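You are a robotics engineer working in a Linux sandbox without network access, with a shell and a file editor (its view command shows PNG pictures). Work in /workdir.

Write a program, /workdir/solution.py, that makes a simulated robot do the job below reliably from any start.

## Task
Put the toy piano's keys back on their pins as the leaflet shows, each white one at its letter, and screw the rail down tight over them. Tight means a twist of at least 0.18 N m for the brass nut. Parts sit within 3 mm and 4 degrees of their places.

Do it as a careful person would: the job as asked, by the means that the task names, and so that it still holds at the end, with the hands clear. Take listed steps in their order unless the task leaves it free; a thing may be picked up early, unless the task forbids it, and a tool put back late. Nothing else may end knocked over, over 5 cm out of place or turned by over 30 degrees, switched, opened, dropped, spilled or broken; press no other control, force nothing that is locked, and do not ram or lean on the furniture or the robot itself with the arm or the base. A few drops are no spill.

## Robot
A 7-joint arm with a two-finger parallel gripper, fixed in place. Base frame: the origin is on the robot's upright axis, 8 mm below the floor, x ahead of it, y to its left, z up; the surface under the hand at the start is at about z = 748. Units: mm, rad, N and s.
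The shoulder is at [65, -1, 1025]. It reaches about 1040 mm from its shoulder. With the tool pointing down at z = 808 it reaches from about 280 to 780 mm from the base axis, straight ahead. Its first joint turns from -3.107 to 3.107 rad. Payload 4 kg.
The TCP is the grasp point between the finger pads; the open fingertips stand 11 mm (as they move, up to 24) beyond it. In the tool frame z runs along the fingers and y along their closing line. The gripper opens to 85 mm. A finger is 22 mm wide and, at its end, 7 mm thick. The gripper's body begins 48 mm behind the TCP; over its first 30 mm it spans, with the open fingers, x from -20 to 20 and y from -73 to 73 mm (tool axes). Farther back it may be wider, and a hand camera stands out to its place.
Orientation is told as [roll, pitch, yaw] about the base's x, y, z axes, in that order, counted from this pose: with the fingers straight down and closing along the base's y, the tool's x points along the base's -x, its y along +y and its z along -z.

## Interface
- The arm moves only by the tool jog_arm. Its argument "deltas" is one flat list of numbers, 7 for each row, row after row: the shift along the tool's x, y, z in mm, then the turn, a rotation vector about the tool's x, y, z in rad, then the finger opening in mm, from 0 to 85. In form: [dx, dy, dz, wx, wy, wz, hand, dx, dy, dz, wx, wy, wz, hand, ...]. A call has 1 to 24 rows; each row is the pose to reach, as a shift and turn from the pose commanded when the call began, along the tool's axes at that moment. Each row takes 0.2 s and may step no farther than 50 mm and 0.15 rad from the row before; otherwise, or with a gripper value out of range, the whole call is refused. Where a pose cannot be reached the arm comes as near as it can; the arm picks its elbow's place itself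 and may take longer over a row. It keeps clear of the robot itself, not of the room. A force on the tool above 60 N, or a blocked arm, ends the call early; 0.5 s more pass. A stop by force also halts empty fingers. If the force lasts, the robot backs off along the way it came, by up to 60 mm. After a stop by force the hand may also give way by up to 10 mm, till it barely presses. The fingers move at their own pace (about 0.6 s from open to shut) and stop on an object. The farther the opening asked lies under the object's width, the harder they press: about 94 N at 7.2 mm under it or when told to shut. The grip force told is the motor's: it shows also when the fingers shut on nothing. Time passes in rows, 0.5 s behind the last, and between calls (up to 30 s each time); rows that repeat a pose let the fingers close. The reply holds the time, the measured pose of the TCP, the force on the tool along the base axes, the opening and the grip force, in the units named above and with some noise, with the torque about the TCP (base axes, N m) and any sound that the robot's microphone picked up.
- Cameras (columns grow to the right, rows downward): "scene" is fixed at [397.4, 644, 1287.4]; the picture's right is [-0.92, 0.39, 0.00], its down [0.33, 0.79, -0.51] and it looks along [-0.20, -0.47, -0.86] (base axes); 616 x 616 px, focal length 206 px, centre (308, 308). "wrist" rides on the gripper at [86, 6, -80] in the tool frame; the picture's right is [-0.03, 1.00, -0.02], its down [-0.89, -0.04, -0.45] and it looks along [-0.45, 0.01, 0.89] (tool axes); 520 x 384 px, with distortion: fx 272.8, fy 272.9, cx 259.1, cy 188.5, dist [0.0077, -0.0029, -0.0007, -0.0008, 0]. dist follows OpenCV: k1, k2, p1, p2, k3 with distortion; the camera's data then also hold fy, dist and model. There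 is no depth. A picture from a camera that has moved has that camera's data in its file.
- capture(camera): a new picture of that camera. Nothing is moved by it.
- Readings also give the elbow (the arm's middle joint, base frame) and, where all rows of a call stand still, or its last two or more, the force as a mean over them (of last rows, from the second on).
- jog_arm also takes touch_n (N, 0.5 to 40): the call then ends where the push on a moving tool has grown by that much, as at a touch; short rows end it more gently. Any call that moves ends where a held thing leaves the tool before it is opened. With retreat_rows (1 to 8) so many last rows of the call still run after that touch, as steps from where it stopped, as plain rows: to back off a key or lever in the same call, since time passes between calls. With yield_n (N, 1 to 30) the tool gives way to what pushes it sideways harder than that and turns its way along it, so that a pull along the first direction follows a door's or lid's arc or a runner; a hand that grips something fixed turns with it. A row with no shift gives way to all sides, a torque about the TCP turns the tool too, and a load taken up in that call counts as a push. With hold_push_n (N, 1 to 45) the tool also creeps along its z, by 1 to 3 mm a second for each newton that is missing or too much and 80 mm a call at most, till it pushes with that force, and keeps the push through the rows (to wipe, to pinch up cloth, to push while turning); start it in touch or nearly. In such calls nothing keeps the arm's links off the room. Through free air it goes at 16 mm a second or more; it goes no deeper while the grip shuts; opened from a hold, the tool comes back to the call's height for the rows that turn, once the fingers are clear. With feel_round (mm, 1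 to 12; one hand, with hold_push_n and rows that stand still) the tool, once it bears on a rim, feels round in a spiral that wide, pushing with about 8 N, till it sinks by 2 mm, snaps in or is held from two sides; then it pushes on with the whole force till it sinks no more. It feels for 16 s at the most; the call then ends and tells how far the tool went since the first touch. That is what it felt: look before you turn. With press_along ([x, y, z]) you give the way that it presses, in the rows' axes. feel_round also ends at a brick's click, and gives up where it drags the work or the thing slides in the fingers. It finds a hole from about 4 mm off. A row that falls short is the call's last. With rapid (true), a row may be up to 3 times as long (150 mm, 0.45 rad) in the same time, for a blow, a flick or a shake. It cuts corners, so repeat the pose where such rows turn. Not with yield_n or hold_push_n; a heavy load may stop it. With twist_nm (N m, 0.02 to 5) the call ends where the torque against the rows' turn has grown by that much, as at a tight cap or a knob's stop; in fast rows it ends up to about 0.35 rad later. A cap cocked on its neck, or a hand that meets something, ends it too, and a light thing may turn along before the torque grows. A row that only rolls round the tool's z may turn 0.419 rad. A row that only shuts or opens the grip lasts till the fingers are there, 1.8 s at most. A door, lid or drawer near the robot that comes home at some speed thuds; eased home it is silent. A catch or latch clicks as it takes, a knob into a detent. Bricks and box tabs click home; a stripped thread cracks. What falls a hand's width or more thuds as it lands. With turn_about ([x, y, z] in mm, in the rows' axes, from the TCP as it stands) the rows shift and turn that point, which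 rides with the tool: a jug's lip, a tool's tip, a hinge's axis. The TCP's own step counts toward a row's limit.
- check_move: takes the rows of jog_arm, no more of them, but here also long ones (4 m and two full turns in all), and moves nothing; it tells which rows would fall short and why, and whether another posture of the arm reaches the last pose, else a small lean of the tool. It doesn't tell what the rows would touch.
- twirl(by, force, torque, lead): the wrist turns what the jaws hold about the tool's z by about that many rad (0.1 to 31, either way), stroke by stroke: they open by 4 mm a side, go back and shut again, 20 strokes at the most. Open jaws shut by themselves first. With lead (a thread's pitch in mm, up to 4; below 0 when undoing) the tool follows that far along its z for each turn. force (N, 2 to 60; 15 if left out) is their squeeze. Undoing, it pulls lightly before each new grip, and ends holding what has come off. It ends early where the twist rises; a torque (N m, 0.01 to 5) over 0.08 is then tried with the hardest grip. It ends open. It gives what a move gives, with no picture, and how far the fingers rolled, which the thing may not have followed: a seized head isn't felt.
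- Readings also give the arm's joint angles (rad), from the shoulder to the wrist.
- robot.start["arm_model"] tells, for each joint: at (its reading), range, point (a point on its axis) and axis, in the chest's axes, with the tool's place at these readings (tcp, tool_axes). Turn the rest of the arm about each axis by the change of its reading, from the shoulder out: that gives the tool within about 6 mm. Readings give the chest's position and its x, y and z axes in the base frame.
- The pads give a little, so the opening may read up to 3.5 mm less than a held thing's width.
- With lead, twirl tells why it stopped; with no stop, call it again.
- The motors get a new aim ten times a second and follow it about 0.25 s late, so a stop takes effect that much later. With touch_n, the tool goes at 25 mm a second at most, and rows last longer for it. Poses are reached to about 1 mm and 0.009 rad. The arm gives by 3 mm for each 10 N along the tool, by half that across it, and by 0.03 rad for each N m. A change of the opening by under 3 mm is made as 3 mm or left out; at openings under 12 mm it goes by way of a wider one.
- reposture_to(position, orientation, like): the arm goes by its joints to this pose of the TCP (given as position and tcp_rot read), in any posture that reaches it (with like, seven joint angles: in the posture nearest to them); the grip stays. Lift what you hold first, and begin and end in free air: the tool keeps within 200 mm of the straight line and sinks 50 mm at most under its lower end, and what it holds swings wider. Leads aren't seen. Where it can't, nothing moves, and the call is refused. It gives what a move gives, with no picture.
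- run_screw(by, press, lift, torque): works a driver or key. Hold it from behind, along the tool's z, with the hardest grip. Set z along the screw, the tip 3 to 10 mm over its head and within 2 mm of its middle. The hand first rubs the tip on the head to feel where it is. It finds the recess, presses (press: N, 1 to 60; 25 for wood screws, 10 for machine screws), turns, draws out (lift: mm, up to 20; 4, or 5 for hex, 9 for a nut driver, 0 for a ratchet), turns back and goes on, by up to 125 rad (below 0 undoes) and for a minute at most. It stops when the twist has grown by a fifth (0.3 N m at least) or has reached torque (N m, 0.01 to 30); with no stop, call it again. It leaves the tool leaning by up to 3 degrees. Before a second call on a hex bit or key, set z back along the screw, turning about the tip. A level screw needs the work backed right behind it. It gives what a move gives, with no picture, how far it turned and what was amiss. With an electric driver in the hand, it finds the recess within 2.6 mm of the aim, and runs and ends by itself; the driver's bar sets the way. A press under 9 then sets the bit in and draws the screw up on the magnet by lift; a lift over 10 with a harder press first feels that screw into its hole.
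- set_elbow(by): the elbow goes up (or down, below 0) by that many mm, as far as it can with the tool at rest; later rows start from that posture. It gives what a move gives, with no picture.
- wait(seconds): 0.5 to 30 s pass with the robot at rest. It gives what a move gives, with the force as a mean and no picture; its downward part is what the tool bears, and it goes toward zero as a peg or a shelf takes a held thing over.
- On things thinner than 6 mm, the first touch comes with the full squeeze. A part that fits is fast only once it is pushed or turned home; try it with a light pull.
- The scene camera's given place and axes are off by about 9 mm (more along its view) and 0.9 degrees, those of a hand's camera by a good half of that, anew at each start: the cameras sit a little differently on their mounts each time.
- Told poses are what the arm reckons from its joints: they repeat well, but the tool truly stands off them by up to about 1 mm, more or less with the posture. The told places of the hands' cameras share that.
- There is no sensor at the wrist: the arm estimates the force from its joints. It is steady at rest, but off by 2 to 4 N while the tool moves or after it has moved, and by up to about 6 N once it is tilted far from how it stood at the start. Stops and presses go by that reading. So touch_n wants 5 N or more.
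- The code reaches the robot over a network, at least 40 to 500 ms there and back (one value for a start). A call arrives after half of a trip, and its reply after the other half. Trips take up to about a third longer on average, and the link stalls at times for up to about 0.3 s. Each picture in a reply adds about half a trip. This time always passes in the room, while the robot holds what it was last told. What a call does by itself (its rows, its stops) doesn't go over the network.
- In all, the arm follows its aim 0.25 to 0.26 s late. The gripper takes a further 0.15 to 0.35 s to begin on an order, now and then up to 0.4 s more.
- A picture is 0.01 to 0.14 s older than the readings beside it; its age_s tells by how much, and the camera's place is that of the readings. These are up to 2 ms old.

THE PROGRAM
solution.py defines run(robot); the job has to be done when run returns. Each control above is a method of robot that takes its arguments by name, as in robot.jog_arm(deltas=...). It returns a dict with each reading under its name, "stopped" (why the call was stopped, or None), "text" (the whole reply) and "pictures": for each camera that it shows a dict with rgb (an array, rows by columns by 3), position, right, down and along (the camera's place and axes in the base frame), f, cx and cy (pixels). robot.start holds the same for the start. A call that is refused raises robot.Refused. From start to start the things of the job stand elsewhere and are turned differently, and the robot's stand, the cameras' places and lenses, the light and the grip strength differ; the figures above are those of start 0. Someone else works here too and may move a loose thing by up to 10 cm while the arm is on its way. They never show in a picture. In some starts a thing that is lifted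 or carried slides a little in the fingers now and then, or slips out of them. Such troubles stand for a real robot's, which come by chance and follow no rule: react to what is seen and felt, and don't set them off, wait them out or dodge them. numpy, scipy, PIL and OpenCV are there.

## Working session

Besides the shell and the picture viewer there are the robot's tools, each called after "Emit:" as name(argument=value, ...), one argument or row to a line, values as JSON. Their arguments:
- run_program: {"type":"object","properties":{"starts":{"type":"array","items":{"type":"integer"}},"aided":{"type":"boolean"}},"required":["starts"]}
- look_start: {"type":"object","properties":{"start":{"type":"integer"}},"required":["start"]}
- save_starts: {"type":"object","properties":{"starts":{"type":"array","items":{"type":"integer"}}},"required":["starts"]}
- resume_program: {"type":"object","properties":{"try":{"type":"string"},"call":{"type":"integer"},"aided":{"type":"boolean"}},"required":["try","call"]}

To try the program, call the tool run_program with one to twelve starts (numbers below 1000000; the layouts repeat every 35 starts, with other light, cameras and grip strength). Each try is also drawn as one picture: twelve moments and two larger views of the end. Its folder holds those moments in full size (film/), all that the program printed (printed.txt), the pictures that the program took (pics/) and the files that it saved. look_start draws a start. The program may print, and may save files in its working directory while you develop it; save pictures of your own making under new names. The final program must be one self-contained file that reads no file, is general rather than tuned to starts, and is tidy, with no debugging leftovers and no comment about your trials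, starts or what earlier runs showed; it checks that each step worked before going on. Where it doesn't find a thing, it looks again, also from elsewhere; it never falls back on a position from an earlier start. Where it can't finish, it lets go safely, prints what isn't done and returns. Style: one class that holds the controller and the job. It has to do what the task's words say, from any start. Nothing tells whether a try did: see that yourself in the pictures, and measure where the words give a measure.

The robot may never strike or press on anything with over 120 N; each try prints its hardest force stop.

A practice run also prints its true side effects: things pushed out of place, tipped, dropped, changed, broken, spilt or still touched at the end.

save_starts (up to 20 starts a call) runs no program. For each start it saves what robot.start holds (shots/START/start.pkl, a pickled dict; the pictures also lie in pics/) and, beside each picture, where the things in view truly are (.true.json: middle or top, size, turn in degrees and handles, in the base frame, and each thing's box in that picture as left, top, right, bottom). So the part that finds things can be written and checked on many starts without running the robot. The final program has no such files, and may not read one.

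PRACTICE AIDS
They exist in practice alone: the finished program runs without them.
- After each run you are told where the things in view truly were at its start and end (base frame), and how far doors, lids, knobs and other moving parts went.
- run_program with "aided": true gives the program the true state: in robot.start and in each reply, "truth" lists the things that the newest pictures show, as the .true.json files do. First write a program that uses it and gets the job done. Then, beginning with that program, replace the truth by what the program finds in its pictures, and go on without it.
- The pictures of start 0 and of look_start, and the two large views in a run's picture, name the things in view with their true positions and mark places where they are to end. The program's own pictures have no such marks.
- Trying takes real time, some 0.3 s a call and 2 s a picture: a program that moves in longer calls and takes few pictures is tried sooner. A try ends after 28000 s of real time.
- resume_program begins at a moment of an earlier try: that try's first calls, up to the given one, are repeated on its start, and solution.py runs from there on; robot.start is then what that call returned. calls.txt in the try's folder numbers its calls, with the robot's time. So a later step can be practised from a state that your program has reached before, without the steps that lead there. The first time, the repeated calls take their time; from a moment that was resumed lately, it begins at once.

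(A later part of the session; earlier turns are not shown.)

View /workdir/tmp/a.png

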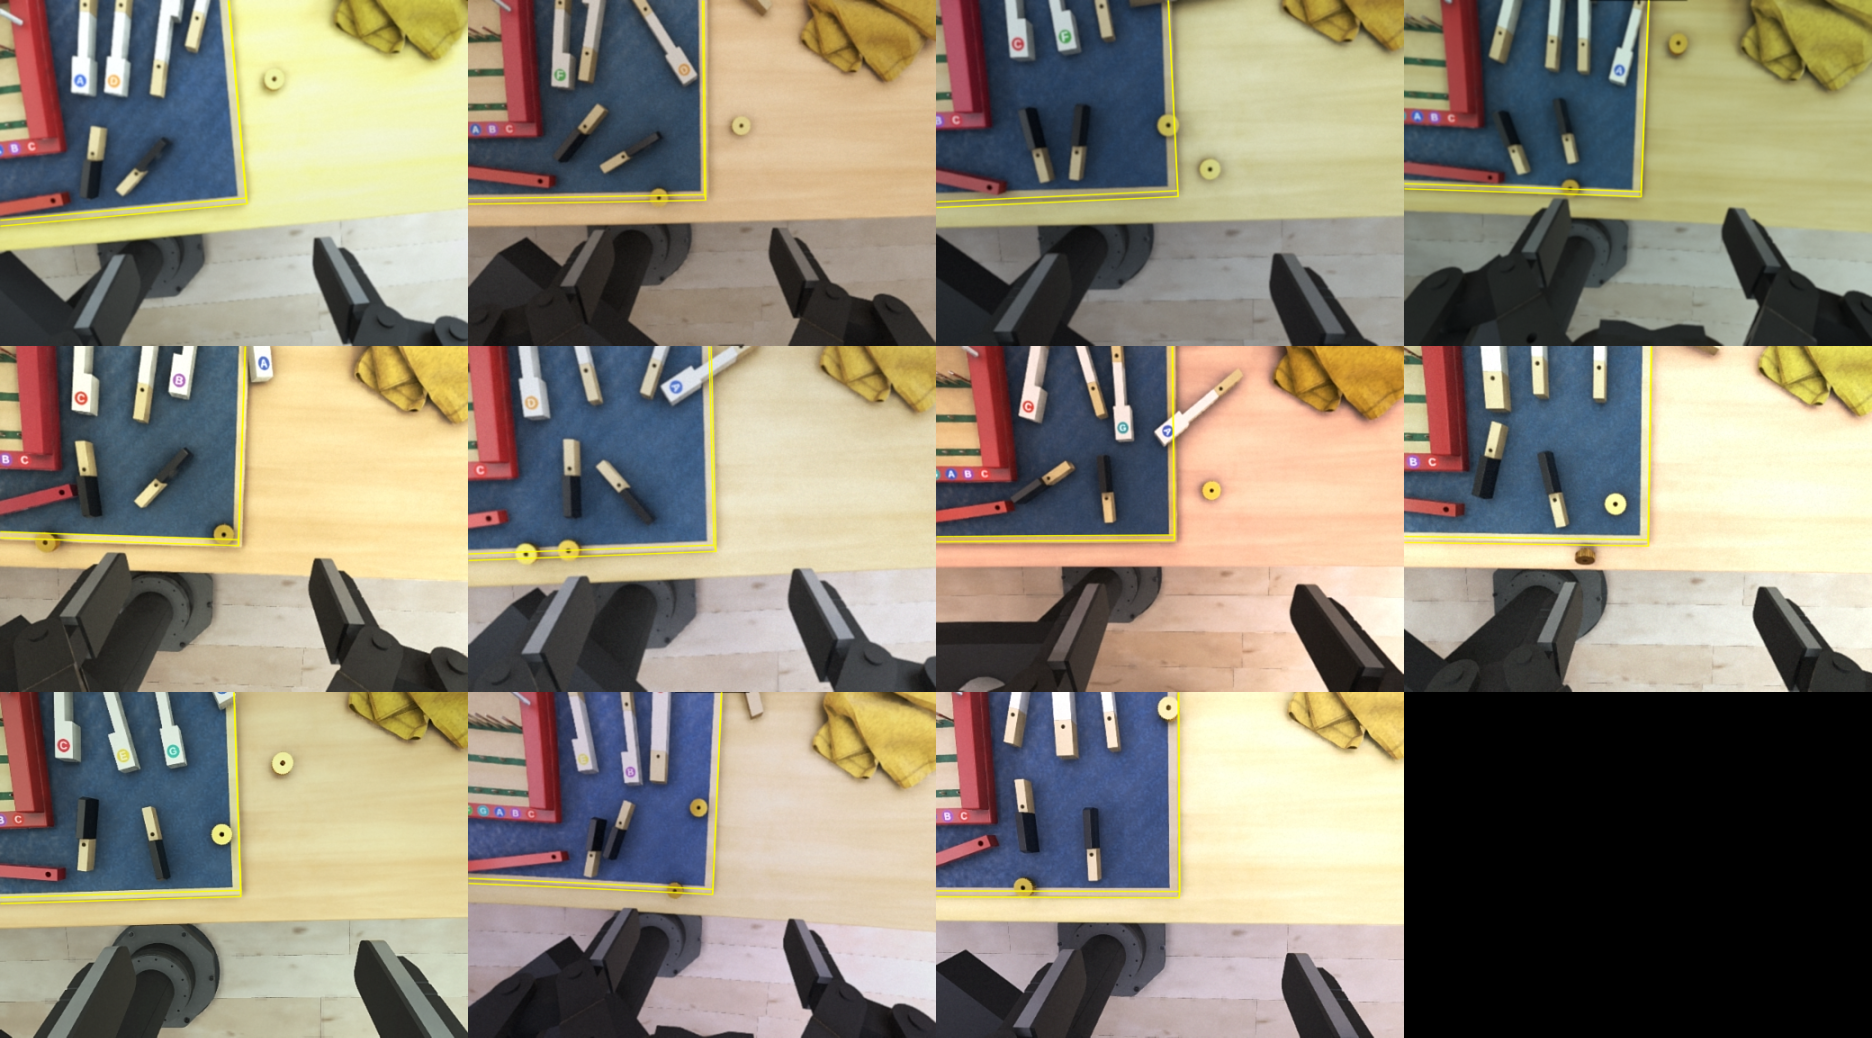

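```bash
cd /workdir && ls -la . src tmp && wc -l src/*.py && cat src/a_geom.py
```

```text
.:
total 72
drwxr-xr-x  8 agent agent  4096 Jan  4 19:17 .
drwxr-xr-x 22 root  root   4096 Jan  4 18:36 ..
-rw-r--r--  1 agent agent  3348 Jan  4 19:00 base.py
drwxr-xr-x  2 agent agent  4096 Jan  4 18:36 pics
drwxr-xr-x 27 agent agent  4096 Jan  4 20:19 runs
drwxr-xr-x 37 agent agent  4096 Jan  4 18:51 shots
-rw-r--r--  1 agent agent 30611 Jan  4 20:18 solution.py
drwxr-xr-x  2 agent agent  4096 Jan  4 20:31 src
drwxr-xr-x  3 agent agent  4096 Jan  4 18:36 start0
drwxr-xr-x  2 agent agent  4096 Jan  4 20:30 tmp

src:
total 108
drwxr-xr-x 2 agent agent  4096 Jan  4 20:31 .
drwxr-xr-x 8 agent agent  4096 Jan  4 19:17 ..
-rw-r--r-- 1 agent agent 11061 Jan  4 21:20 a_geom.py
-rw-r--r-- 1 agent agent 11304 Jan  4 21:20 b_vision.py
-rw-r--r-- 1 agent agent 10297 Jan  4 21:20 c_parts.py
-rw-r--r-- 1 agent agent 36876 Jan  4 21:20 d_ctrl.py
-rw-r--r-- 1 agent agent   879 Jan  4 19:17 exp1.py
-rw-r--r-- 1 agent agent   894 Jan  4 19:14 exp2.py
-rw-r--r-- 1 agent agent   679 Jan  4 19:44 exp3.py
-rw-r--r-- 1 agent agent  3171 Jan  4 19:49 exp4.py
-rw-r--r-- 1 agent agent  3811 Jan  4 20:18 exp5.py
-rw-r--r-- 1 agent agent  2081 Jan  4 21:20 z_debug.py

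tmp:
total 6052
drwxr-xr-x 2 agent agent    4096 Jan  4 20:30 .
drwxr-xr-x 8 agent agent    4096 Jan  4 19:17 ..
-rw-r--r-- 1 agent agent 2465226 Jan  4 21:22 a.png
-rw-r--r-- 1 agent agent   39360 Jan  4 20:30 all.pkl
-rw-r--r-- 1 agent agent 3627459 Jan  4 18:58 b.png
-rw-r--r-- 1 agent agent    2272 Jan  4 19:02 ba.py
-rw-r--r-- 1 agent agent     176 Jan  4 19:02 he0.npy
-rw-r--r-- 1 agent agent    1378 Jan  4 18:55 lay.py
-rw-r--r-- 1 agent agent    2534 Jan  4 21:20 lib.py
-rw-r--r-- 1 agent agent     822 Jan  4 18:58 mont.py
-rw-r--r-- 1 agent agent    1835 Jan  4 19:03 rect.py
-rw-r--r-- 1 agent agent     829 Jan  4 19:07 rect2.py
-rw-r--r-- 1 agent agent     999 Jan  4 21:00 t1.py
-rw-r--r-- 1 agent agent    1094 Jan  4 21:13 t2.py
-rw-r--r-- 1 agent agent    1170 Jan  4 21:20 t3.py
-rw-r--r-- 1 agent agent    1890 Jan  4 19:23 t4.py
-rw-r--r-- 1 agent agent    2585 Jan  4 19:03 tri.py
-rw-r--r-- 1 agent agent     260 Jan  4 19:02 x.py
  273 src/a_geom.py
  230 src/b_vision.py
  192 src/c_parts.py
  703 src/d_ctrl.py
   17 src/exp1.py
   16 src/exp2.py
   14 src/exp3.py
   57 src/exp4.py
   69 src/exp5.py
   36 src/z_debug.py
 1607 total
"""Puts the toy piano's keys on their pins and screws the stop rail down over them.

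Lengths are in mm and angles in rad.  A pose is a 4 x 4 matrix in the base frame.
The piano's frame lies on its key bed, in the middle of the row of pivot pins, with
x towards the treble and y towards the back.  A part's frame lies in its bottom face,
at its hole (the rail's: midway between its holes), with y along the part.
"""
from functools import lru_cache
from types import SimpleNamespace

import cv2
import numpy as np
from scipy import ndimage
from scipy.optimize import least_squares
from scipy.spatial.transform import Rotation

# The toy's proportions.  Its true size is measured and multiplies all of them.
PITCH = 23.5
GAP = 1.2
KEY_HEIGHT, SHARP_HEIGHT = 18.0, 29.0
TAIL, SEAM, SHOULDER, LETTER, FRONT = 35.0, -8.1, -62.8, -92.2, -107.0
BED_HEIGHT, MAT_HEIGHT, MAT_RIM = 19.2, 9.2, 14.0
PIN_TOP, STUD_TOP = 31.5, 49.0
STUD_X, STUD_Y = 107.0, 25.8
RAIL_END, RAIL_WIDTH = 119.0, 16.0
NUT_RADIUS, NUT_HEIGHT = 13.4, 15.0
NAMES = ["C", "C#", "D", "D#", "E", "F", "F#", "G", "G#", "A", "A#", "B", "high C"]
WHITES = [name for name in NAMES if "#" not in name]
SLOTS = np.array([0.6] * 5 + [4 / 7] * 7 + [1.0]) * PITCH
SLOT = dict(zip(NAMES, SLOTS))
PIN_X = dict(zip(NAMES, np.cumsum(SLOTS) - SLOTS / 2 - 4 * PITCH))
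HEAD_X = {name: (i - 3.5) * PITCH for i, name in enumerate(WHITES)}

LETTER_HUES = {"C": 3, "D": 33, "E": 56, "F": 124, "G": 180, "A": 220, "B": 284}

TABLE_GUESS = 742.0
SIZE_GUESS = 0.96
DOWN = np.diag([-1.0, 1.0, -1.0])
X, Y, Z = np.eye(3)


# ---------------------------------------------------------------- geometry

def frame(position=(0, 0, 0), turn=(0, 0, 0)):
    """A pose from a position and a rotation vector or matrix."""
    pose = np.eye(4)
    turn = np.asarray(turn, float)
    pose[:3, :3] = turn if turn.ndim == 2 else cv2.Rodrigues(turn)[0]
    pose[:3, 3] = position
    return pose


def inverse(pose):
    return frame(-pose[:3, 3] @ pose[:3, :3], pose[:3, :3].T)


def carry(pose, points):
    return np.asarray(points) @ pose[:3, :3].T + pose[:3, 3]


def turn_of(pose):
    return Rotation.from_matrix(pose[:3, :3]).as_rotvec()


def norm(vectors):
    return np.linalg.norm(vectors, axis=-1)


def unit(vectors):
    return vectors / (norm(vectors)[..., None] + 1e-9)


def wrap(angle):
    return (angle + np.pi) % (2 * np.pi) - np.pi


def heading(vector):
    return np.arctan2(vector[1], vector[0])


def raised(pose, by):
    return frame(by * Z) @ pose


def swung(pose, pivot, turn):
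    """The pose, turned about a point."""
    return frame(pivot, turn) @ frame(-pivot) @ pose


def shadowed(eye, points, pose, boxes):
    """Which points the boxes (given in the frame pose) hide from the eye."""
    back = inverse(pose)
    eye = carry(back, eye)
    rays = carry(back, points) - eye + 1e-9
    t = (boxes[:, :, None, :] - eye) / rays
    enter = np.minimum(t[:, 0], t[:, 1]).max(-1)
    leave = np.maximum(t[:, 0], t[:, 1]).min(-1)
    return ((enter < leave) & (enter < 1) & (leave > 0)).any(0)


def box_distance(points, pose, boxes):
    """Signed distance from each point to the nearest of the boxes."""
    local = carry(inverse(pose), points)
    over = np.maximum(boxes[:, None, 0] - local, local - boxes[:, None, 1])
    return (norm(np.maximum(over, 0)) + np.minimum(over.max(-1), 0)).min(0)


def room(points, bodies):
    """The least distance from the points to bodies, which are pairs of a pose and boxes."""
    return min((box_distance(points, pose, boxes).min() for pose, boxes in bodies), default=np.inf)


def grown(boxes, by):
    return boxes + np.array([[-by], [by]])


# ---------------------------------------------------------------- shapes
# An edge is cut into pieces.  A piece is a row: middle, half its length as a vector,
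# and a radius, which is not zero for the outline of a rod.

def line(a, b, radius=0.0, piece=7.0):
    a, b = np.array(a, float), np.array(b, float)
    length = norm(b - a)
    count = max(1, round(length / piece))
    half = (b - a) / length * (length - 2.4) / (2 * count)
    return [[*(a + b) / 2 + (2 * i + 1 - count) * half, *half, radius] for i in range(count)]


def ring(middle, radius, count=12):
    angles = np.arange(count) * 2 * np.pi / count
    return [[*np.add(middle, [radius * c, radius * s, 0]), -0.15 * radius * s, 0.15 * radius * c, 0, 0]
            for c, s in zip(np.cos(angles), np.sin(angles))]


def loop(corners):
    return [row for a, b in zip(corners, [*corners[1:], corners[0]])
            if norm(np.subtract(a, b)) > 3 for row in line(a, b)]


def prism(outline, bottom, top):
    edges = loop([(x, y, bottom) for x, y in outline]) + loop([(x, y, top) for x, y in outline])
    return edges + [row for x, y in outline for row in line((x, y, bottom), (x, y, top))]


def oblong(half, front, back):
    return [(-half, front), (half, front), (half, back), (-half, back)]


def patches(half, front, back, top=KEY_HEIGHT):
    """Pieces along the middles of a bar's four long faces."""
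    middles = (0, top), (0, 0), (-half, KEY_HEIGHT / 2), (half, KEY_HEIGHT / 2)
    return [row for x, z in middles for row in line((x, front, z), (x, back, z))]


def skin_of(boxes, step):
    """Points all over the surface of a body made of boxes."""
    points = [np.stack(np.meshgrid(*(np.linspace(a, b, int((b - a) / step) + 2) for a, b in box.T)), -1).reshape(-1, 3)
              for box in boxes]
    points = np.concatenate(points)
    return points[box_distance(points, np.eye(4), boxes) > -1e-6]


def make_shape(edges, boxes, **paint):
    """A thing's edges, the boxes that fill it, points all over it and where it has which colour."""
    boxes = np.array(boxes, float)
    return SimpleNamespace(edges=np.array(edges), boxes=boxes, skin=skin_of(boxes, 4),
                           middle=(boxes[:, 0].min(0) + boxes[:, 1].max(0)) / 2,
                           paint={colour: np.array(rows)[:, :3] for colour, rows in paint.items()})


def joined(shape, other, pose):
    """The edges and boxes of a shape with another one set squarely into it."""
    edges = np.c_[carry(pose, other.edges[:, :3]), other.edges[:, 3:6] @ pose[:3, :3].T, other.edges[:, 6]]
    boxes = np.sort(carry(pose, other.boxes), axis=1)
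    return SimpleNamespace(edges=np.r_[shape.edges, edges], boxes=np.r_[shape.boxes, boxes], middle=shape.middle)


def case_shape():
    edges = []
    for y in (-108.2, -93.9, -84.1, -48.9, -39.1, -4.9, 4.9, 62.6):
        edges += line((-90, y, 0), (90, y, 0), piece=12)
    for name in WHITES[1:-1]:
        edges += ring((HEAD_X[name], -119.2, 0), 8.3)
    for side in (-1, 1):
        edges += line((side * 94.0, -106, 0), (side * 94.0, 60, 0))
        for radius in (-3.0, 3.0):
            edges += line((side * STUD_X, STUD_Y, 22), (side * STUD_X, STUD_Y, 47), radius, 4)
    boxes = [[(-119, -111, -BED_HEIGHT), (-95, 63, 18)], [(95, -111, -BED_HEIGHT), (119, 63, 18)],
             [(-119, 63, -BED_HEIGHT), (119, 92, 48.5)], [(-119, -130, -BED_HEIGHT), (119, 63, 0)]]
    return make_shape(edges, boxes)


def key_shape(half, edges, boxes, **paint):
    """Adds what all keys have: a tail of bare wood with a hole in it."""
    seam = loop([(-half, SEAM, 0), (half, SEAM, 0), (half, SEAM, KEY_HEIGHT), (-half, SEAM, KEY_HEIGHT)])
    return make_shape(edges + seam + ring(KEY_HEIGHT * Z, 2.4, 8), boxes, wood=patches(half, 7, TAIL), **paint)


def white_shape(name):
    half, middle = (SLOT[name] - GAP) / 2, HEAD_X[name] - PIN_X[name]
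    left, right = middle - (PITCH - GAP) / 2, middle + (PITCH - GAP) / 2
    outline = [(-half, TAIL), (half, TAIL), *[(half, SHOULDER), (right, SHOULDER)] * int(right > half + 1),
               (right, FRONT), (left, FRONT), *[(left, SHOULDER), (-half, SHOULDER)] * int(left < -half - 1)]
    disc = (middle, LETTER, KEY_HEIGHT)
    boxes = [[(-half, FRONT, 0), (half, TAIL, KEY_HEIGHT)], [(left, FRONT, 0), (right, SHOULDER, KEY_HEIGHT)]]
    return key_shape(half, prism(outline, 0, KEY_HEIGHT) + ring(disc, 7.8), boxes,
                     white=patches(half, SHOULDER, SEAM - 3), **{name[-1]: ring(disc, 6.0)})


def black_shape():
    half, front = (SLOT["F#"] - GAP) / 2, SHOULDER + GAP
    top = loop([(x, y, SHARP_HEIGHT) for x, y in oblong(4.7, front + 3, SEAM - 0.3)])
    boxes = [[(-half, front, 0), (half, TAIL, KEY_HEIGHT)], [(-4.7, front + 3, 0), (4.7, SEAM - 0.3, SHARP_HEIGHT)]]
    return key_shape(half, prism(oblong(half, front, TAIL), 0, KEY_HEIGHT) + top, boxes,
                     black=patches(half, front + 4, SEAM - 2, SHARP_HEIGHT))


def rail_shape():
    half = RAIL_WIDTH / 2
    edges = prism(oblong(half, -RAIL_END, RAIL_END), 0, KEY_HEIGHT)
    edges += ring((0, -STUD_X, KEY_HEIGHT), 3.6) + ring((0, STUD_X, KEY_HEIGHT), 3.6)
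    return make_shape(edges, [[(-half, -RAIL_END, 0), (half, RAIL_END, KEY_HEIGHT)]], red=patches(half, -100, 100))


def nut_shape():
    top, edges = NUT_HEIGHT * Z, []
    for face, side in ((0 * Z, -1), (top, 1)):
        edges += ring(face, NUT_RADIUS, 16) + ring(face, 3.1) + line(0 * Z, top, side * NUT_RADIUS)
    corners = [NUT_RADIUS * np.array([np.cos(a), np.sin(a), 0]) for a in (0.26, 0.6, 0.97, 1.31)]
    return make_shape(edges, [[-corner, corner + top] for corner in corners],
                      brass=ring(top, 8) + ring(0 * Z, 8) + ring(top / 2, NUT_RADIUS))


CASE = case_shape()
SHAPES = {**{name: white_shape(name) for name in WHITES},
          "black": black_shape(), "rail": rail_shape(), "nut": nut_shape()}


# ---------------------------------------------------------------- the hand

def tip_reach(opening):
    """How far the fingertips stand beyond the TCP."""
    return np.sqrt(57.0 ** 2 - (opening / 2 - 6) ** 2) - 32.8


def hand_boxes(opening):
    """The gripper as boxes in the tool's frame, the fingers' ends first."""
    tip, pad = tip_reach(opening), opening / 2
    side = np.array([[(-11, pad, tip - 12), (11, pad + 7.5, tip)],
                     [(-13.5, pad, tip - 26), (13.5, pad + 11, tip - 12)],
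                     [(-13.5, pad, tip - 42), (13.5, pad + 15, tip - 26)],
                     [(-20, pad, tip - 62), (20, pad + 33, tip - 42)],
                     [(-20, 0, tip - 82), (20, min(pad + 46, 74), tip - 62)],
                     [(-20, 0, -110), (20, min(pad + 57, 74), tip - 82)]])
    both = np.stack([side, np.sort(side * (1, -1, 1), axis=1)], 1).reshape(-1, 2, 3)
    return np.r_[both, [[(-47, -47, -300), (47, 47, -76)]]]


@lru_cache
def hand_skin(opening):
    boxes = hand_boxes(opening)
    camera = [[(47, -45, -130), (118, 55, -64)]]
    return np.r_[skin_of(boxes[:6], 4), skin_of(np.r_[boxes[6:], camera], 18)]


def hand_room(tool, opening, bodies):
    return room(carry(tool, hand_skin(round(opening))), bodies)


def grip_pose(point, closing, approach, width):
    """The tool's pose when its fingertips, width apart, end at point."""
    approach = unit(approach - closing * (approach @ closing))
    return frame(point - tip_reach(width) * approach, np.array([np.cross(closing, approach), closing, approach]).T)
```

```bash
cd /workdir && cat src/b_vision.py
```

```text
# ---------------------------------------------------------------- pictures

def make_view(picture):
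    axes = np.array([picture["right"], picture["down"], picture["along"]]).T
    told = frame(picture["position"], Rotation.from_matrix(axes).as_matrix())
    return SimpleNamespace(
        image=picture["rgb"].astype(np.float32), told=told, pose=told, blinds=[],
        focal=np.array([picture["f"], picture.get("fy", picture["f"])]),
        centre=np.array([picture["cx"], picture["cy"]]) - 0.5, lens=picture.get("dist", np.zeros(5)))


def project(view, points, pose=None):
    pose = view.pose if pose is None else pose
    local = (points - pose[:3, 3]) @ pose[:3, :3]
    depth = np.maximum(local[..., 2], 1e-3)
    x, y = np.clip(local[..., 0] / depth, -1.6, 1.6), np.clip(local[..., 1] / depth, -1.6, 1.6)
    k1, k2, p1, p2, k3 = view.lens
    r2 = np.minimum(x * x + y * y, 2.0)
    radial = 1 + r2 * (k1 + r2 * (k2 + r2 * k3))
    bent = np.stack([x * radial + 2 * p1 * x * y + p2 * (r2 + 2 * x * x),
                     y * radial + 2 * p2 * x * y + p1 * (r2 + 2 * y * y)], -1)
    return bent * view.focal + view.centre


def on_level(view, pixels, level):
    """Where the rays through the pixels meet a level plane."""
    flat = (pixels - view.centre) / view.focal
    rays = np.concatenate([flat, np.ones_like(flat[..., :1])], -1)
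    rays[..., :2] -= (project(view, rays, np.eye(4)) - pixels) / view.focal
    rays = rays @ view.pose[:3, :3].T
    return view.pose[:3, 3] + rays * (level - view.pose[2, 3]) / np.minimum(rays[..., 2:], -0.05)


def in_sight(view, points, blinds=()):
    """Which points lie in the picture, hidden neither by the hand nor by the blinds."""
    pixels = project(view, points)
    seen = ((pixels > 5) & (pixels < np.array(view.image.shape[1::-1]) - 6)).all(-1)
    for pose, boxes in [*view.blinds, *blinds]:
        seen[seen] = ~shadowed(view.pose[:3, 3], points[seen], pose, boxes)
    return seen


def sample(image, pixels, how=cv2.INTER_LINEAR):
    """The image's values at pixels, an array of shape (rows, ..., 2)."""
    grid = pixels.reshape(len(pixels), -1, 2).astype(np.float32)
    values = cv2.remap(image, grid, None, how, borderMode=cv2.BORDER_REPLICATE)
    return values.reshape(pixels.shape[:-1] + image.shape[2:])


def plan_view(view, plane, half, step):
    """The picture laid onto the xy plane of a pose: colours, where seen, and the points."""
    xs, ys = np.meshgrid(*(np.arange(-h, h + 1e-6, step) for h in half))
    points = carry(plane, np.dstack([xs, ys, 0 * xs]))
    coarse = points[::3, ::3]
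    seen = in_sight(view, coarse.reshape(-1, 3)).reshape(coarse.shape[:2])
    seen = seen.repeat(3, 0).repeat(3, 1)[:xs.shape[0], :xs.shape[1]]
    return sample(view.image, project(view, points)), seen, points


def spot_case(view, middle, half, size):
    """The likeliest pose of the red case on its blue mat, and a score from 0 to 1."""
    step = 5.0
    colours, seen, points = plan_view(view, frame(middle), (half, half), step)
    r, g, b = np.log(colours + 8).transpose(2, 0, 1)
    red = (np.clip((r - g - 0.25) / 0.2, 0, 1) * (g - b < 0.3) * seen).astype(np.float32)
    blue = (np.clip((b - r - 0.1) / 0.15, 0, 1) * seen).astype(np.float32)
    wood = ((1 - red) * (1 - blue) * seen).astype(np.float32)
    xs, ys = np.meshgrid(*[np.arange(-45, 46) * step / size] * 2)
    best = (0.0, np.eye(4))
    for yaw in np.radians(np.arange(0, 360, 4)):
        x = np.abs(xs * np.cos(yaw) + ys * np.sin(yaw))
        y = ys * np.cos(yaw) - xs * np.sin(yaw)
        case = (x < 119) & (y > -130) & (y < 92)
        bed = (x < 95) & (y > -108) & (y < 63)
        zones = (red, case & ~bed & (y > -108)), (wood, bed), (blue, ~case & (x < 150) & (y > -160) & (y < 60))
        score = np.prod([cv2.filter2D(layer, -1, (zone / zone.sum()).astype(np.float32))
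                         for layer, zone in zones], axis=0)
        peak = np.unravel_index(score.argmax(), score.shape)
        if score[peak] > best[0]:
            best = (score[peak], frame(points[peak], yaw * Z))
    return best[1], best[0]


def find_edges(view, shape, pose, size, reach, blinds=()):
    """Looks across each piece of edge in sight for the picture's edge, up to reach pixels off."""
    eye = carry(inverse(pose), view.pose[:3, 3]) / size
    middles, halves, radii = shape.edges[:, :3], shape.edges[:, 3:6], shape.edges[:, 6:]
    middles = middles + radii * unit(np.cross(halves, middles - eye))
    own = (pose, grown(shape.boxes * size, -0.1))
    index = np.flatnonzero(in_sight(view, carry(pose, middles * size), [own, *blinds]))
    if len(index) == 0:
        return None
    spread = np.linspace(-0.8, 0.8, 5)[:, None]
    pixels = project(view, carry(pose, (middles[index, None] + spread * halves[index, None]) * size))
    normals = unit(pixels[:, -1] - pixels[:, 0])[:, ::-1] * (1, -1)
    offsets = np.arange(-reach - 1.5, reach + 1.6, 0.5)
    across = pixels[:, :, None] + offsets[:, None] * normals[:, None, None]
    profile = sample(view.image, across, cv2.INTER_CUBIC).mean(1)
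    slope = norm(profile[:, 3:] - profile[:, :-3])
    left, mid, right = slope[:, :-2], slope[:, 1:-1], slope[:, 2:]
    places = offsets[1:-4] + 0.75
    merit = np.sqrt(mid) * (mid >= left) * (mid > right) * np.exp(-0.5 * (places / reach) ** 2)
    pick = np.arange(len(index)), merit.argmax(1)
    bend = np.minimum(left[pick] + right[pick] - 2 * mid[pick], -1e-6)
    shift = places[pick[1]] + np.clip(0.25 * (left[pick] - right[pick]) / bend, -0.3, 0.3)
    weight = np.clip((mid[pick] - 3) / 12, 0, 1) * (merit[pick] > 0)
    return SimpleNamespace(view=view, index=index, points=middles[index], normals=normals, shift=shift,
                           pixels=pixels[:, 2] + shift[:, None] * normals, weight=weight)


def robust_solve(misses, weights, guess, spread, tolerance, steps=3):
    """Gauss-Newton on misses(x), in pixels, with outliers faded and x held near 0 by spread."""
    x = np.array(guess, float)
    spread = np.asarray(spread, float)
    miss = misses(x)
    slopes = np.array([(misses(x + step) - miss) / 1e-3 for step in np.diag(spread * 1e-3)]).T
    for _ in range(steps):
        trust = weights / (1 + (miss / tolerance) ** 2) ** 2 / max(tolerance, 0.7) ** 2
        normal = slopes.T @ (slopes * trust[:, None]) + np.eye(len(x))
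        step = -np.linalg.solve(normal, slopes.T @ (trust * miss) + x / spread)
        x, miss = x + step * spread, miss + slopes @ step
    return x, miss


def edge_misses(found, pose, size, camera=None):
    pixels = project(found.view, carry(pose, found.points * size), camera)
    return ((pixels - found.pixels) * found.normals).sum(-1)


def best_shift(view, shape, pose, size, shifts):
    """The pose, moved by that one of the shifts that lays its edges best on the picture's."""
    found = find_edges(view, shape, pose, size, 1)
    if found is None:
        return pose
    pixels = project(view, carry(pose, found.points * size) + shifts[:, None])
    step = norm(sample(view.image, pixels + found.normals) - sample(view.image, pixels - found.normals))
    return frame(shifts[np.sqrt(step).sum(1).argmax()]) @ pose


def lattice(first, second, count):
    """Shifts by up to count steps of two vectors, either way."""
    steps = np.arange(-count, count + 1)
    return (steps[:, None, None] * first + steps[:, None] * second).reshape(-1, 3)


def fit_pose(views, shape, pose, size, spread, reaches, blinds=()):
    """Fits a shape's pose, given how far it may shift along and turn about its own axes.

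    Returns the pose and the share of the edges in sight that the pictures bear out.
    """
    pivot = frame(shape.middle * size)
    x = np.zeros(6)

    def state(x):
        return pose @ pivot @ frame(x[:3], x[3:]) @ inverse(pivot)

    def misses(x):
        placed = state(x)
        return np.concatenate([edge_misses(f, placed, size) for f in found])

    for reach in reaches:
        found = [f for f in (find_edges(view, shape, state(x), size, reach, blinds) for view in views) if f]
        if not found:
            return pose, 0.0
        weights = np.concatenate([f.weight for f in found])
        x, miss = robust_solve(misses, weights, x, spread, reach / 2)
    borne = np.clip(1.6 - 1.2 * np.abs(miss), 0, 1) * (weights > 0.2)
    lengthwise = np.concatenate([np.abs(unit(shape.edges[f.index, 3:6])[:, 1]) > 0.99 for f in found])
    shares = [(borne[group].sum() + 0.7) / (group.sum() + 1) for group in (lengthwise, ~lengthwise)]
    return state(x), np.sqrt(np.prod(shares))


def align_case(view, shape, pose, size):
    """The case's pose as one picture shows it, from a guess that may be 25 mm off."""
    right, down, along = view.pose[:3, :3].T
    best = (pose, 0.0)
    for depth in (0, -9, 9, -18, 18, -27, 27):
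        shifted = best_shift(view, shape, pose, size, lattice(1.5 * right, 1.5 * down, 20) + depth * along)
        fitted = fit_pose([view], shape, shifted, size, (10, 10, 10, 0.02, 0.02, 0.05), (5, 5, 4, 3, 2, 1.5))
        best = max(best, fitted, key=lambda result: result[1])
        if best[1] > 0.87:
            break
    return best


def calibrate(views, poses, size, mount):
    """Fits the level case's pose and size together with the hand camera's mounting error.

    poses holds the case's pose as each view alone shows it.  Returns the three results and
    the share of the case's edges that the pictures bear out.
    """
    first = frame(poses[0][:3, 3], heading(poses[0][:, 0]) * Z)
    spread = [30, 30, 30, 0.2, 0.05, 8, 8, 8, 0.02, 0.02, 0.02]
    x = np.r_[0, 0, 0, 0, size - SIZE_GUESS, mount[:3, 3], turn_of(mount)]

    def state(x):
        return first @ frame(x[:3], x[3] * Z), SIZE_GUESS + x[4], frame(x[5:8], x[8:])

    def misses(x):
        case, scale, error = state(x)
        return np.concatenate([edge_misses(f, case, scale, f.view.told @ error) for f in found])

    for tolerances in ((30, 5, 2), (1,), (0.7,)):
        found = [find_edges(view, CASE, pose, size, 2) for view, pose in zip(views, poses)]
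        weights = np.concatenate([f.weight for f in found])
        for tolerance in tolerances:
            x, miss = robust_solve(misses, weights, x, spread, tolerance)
        case, size, mount = state(x)
        poses = [case] * len(views)
        for view in views:
            view.pose = view.told @ mount
    return case, size, mount, np.mean((np.abs(miss) < 1) & (weights > 0.2))


def find_board(views, plane, size):
    """The board under the piano, as a pose and a box, from the blue of its mat."""
    step, votes = 4.0, 0
    for view in views:
        colours, seen, points = plan_view(view, plane, (480, 300), step)
        r, _, b = np.moveaxis(np.log(cv2.blur(colours, (3, 3)) + 8), -1, 0)
        votes = votes + seen * np.where(b - r > 0.12, 2, -1)
    x, y, _ = np.moveaxis(carry(inverse(plane), points), -1, 0)
    blue = ndimage.binary_opening((votes > 0) | (np.abs(x) < 135) & (np.abs(y + 30) < 100), np.ones((3, 3)))
    labels, _ = ndimage.label(blue)
    mat = labels == labels[len(y) // 2, len(y[0]) // 2]
    middle, sides, angle = cv2.minAreaRect(np.c_[x[mat], y[mat]].astype(np.float32))
    half = np.array(sides) / 2 + MAT_RIM * size
    return plane @ frame((*middle, 0), np.radians(angle) * Z), np.array([[(*-half, -40), (*half, 0)]])
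```

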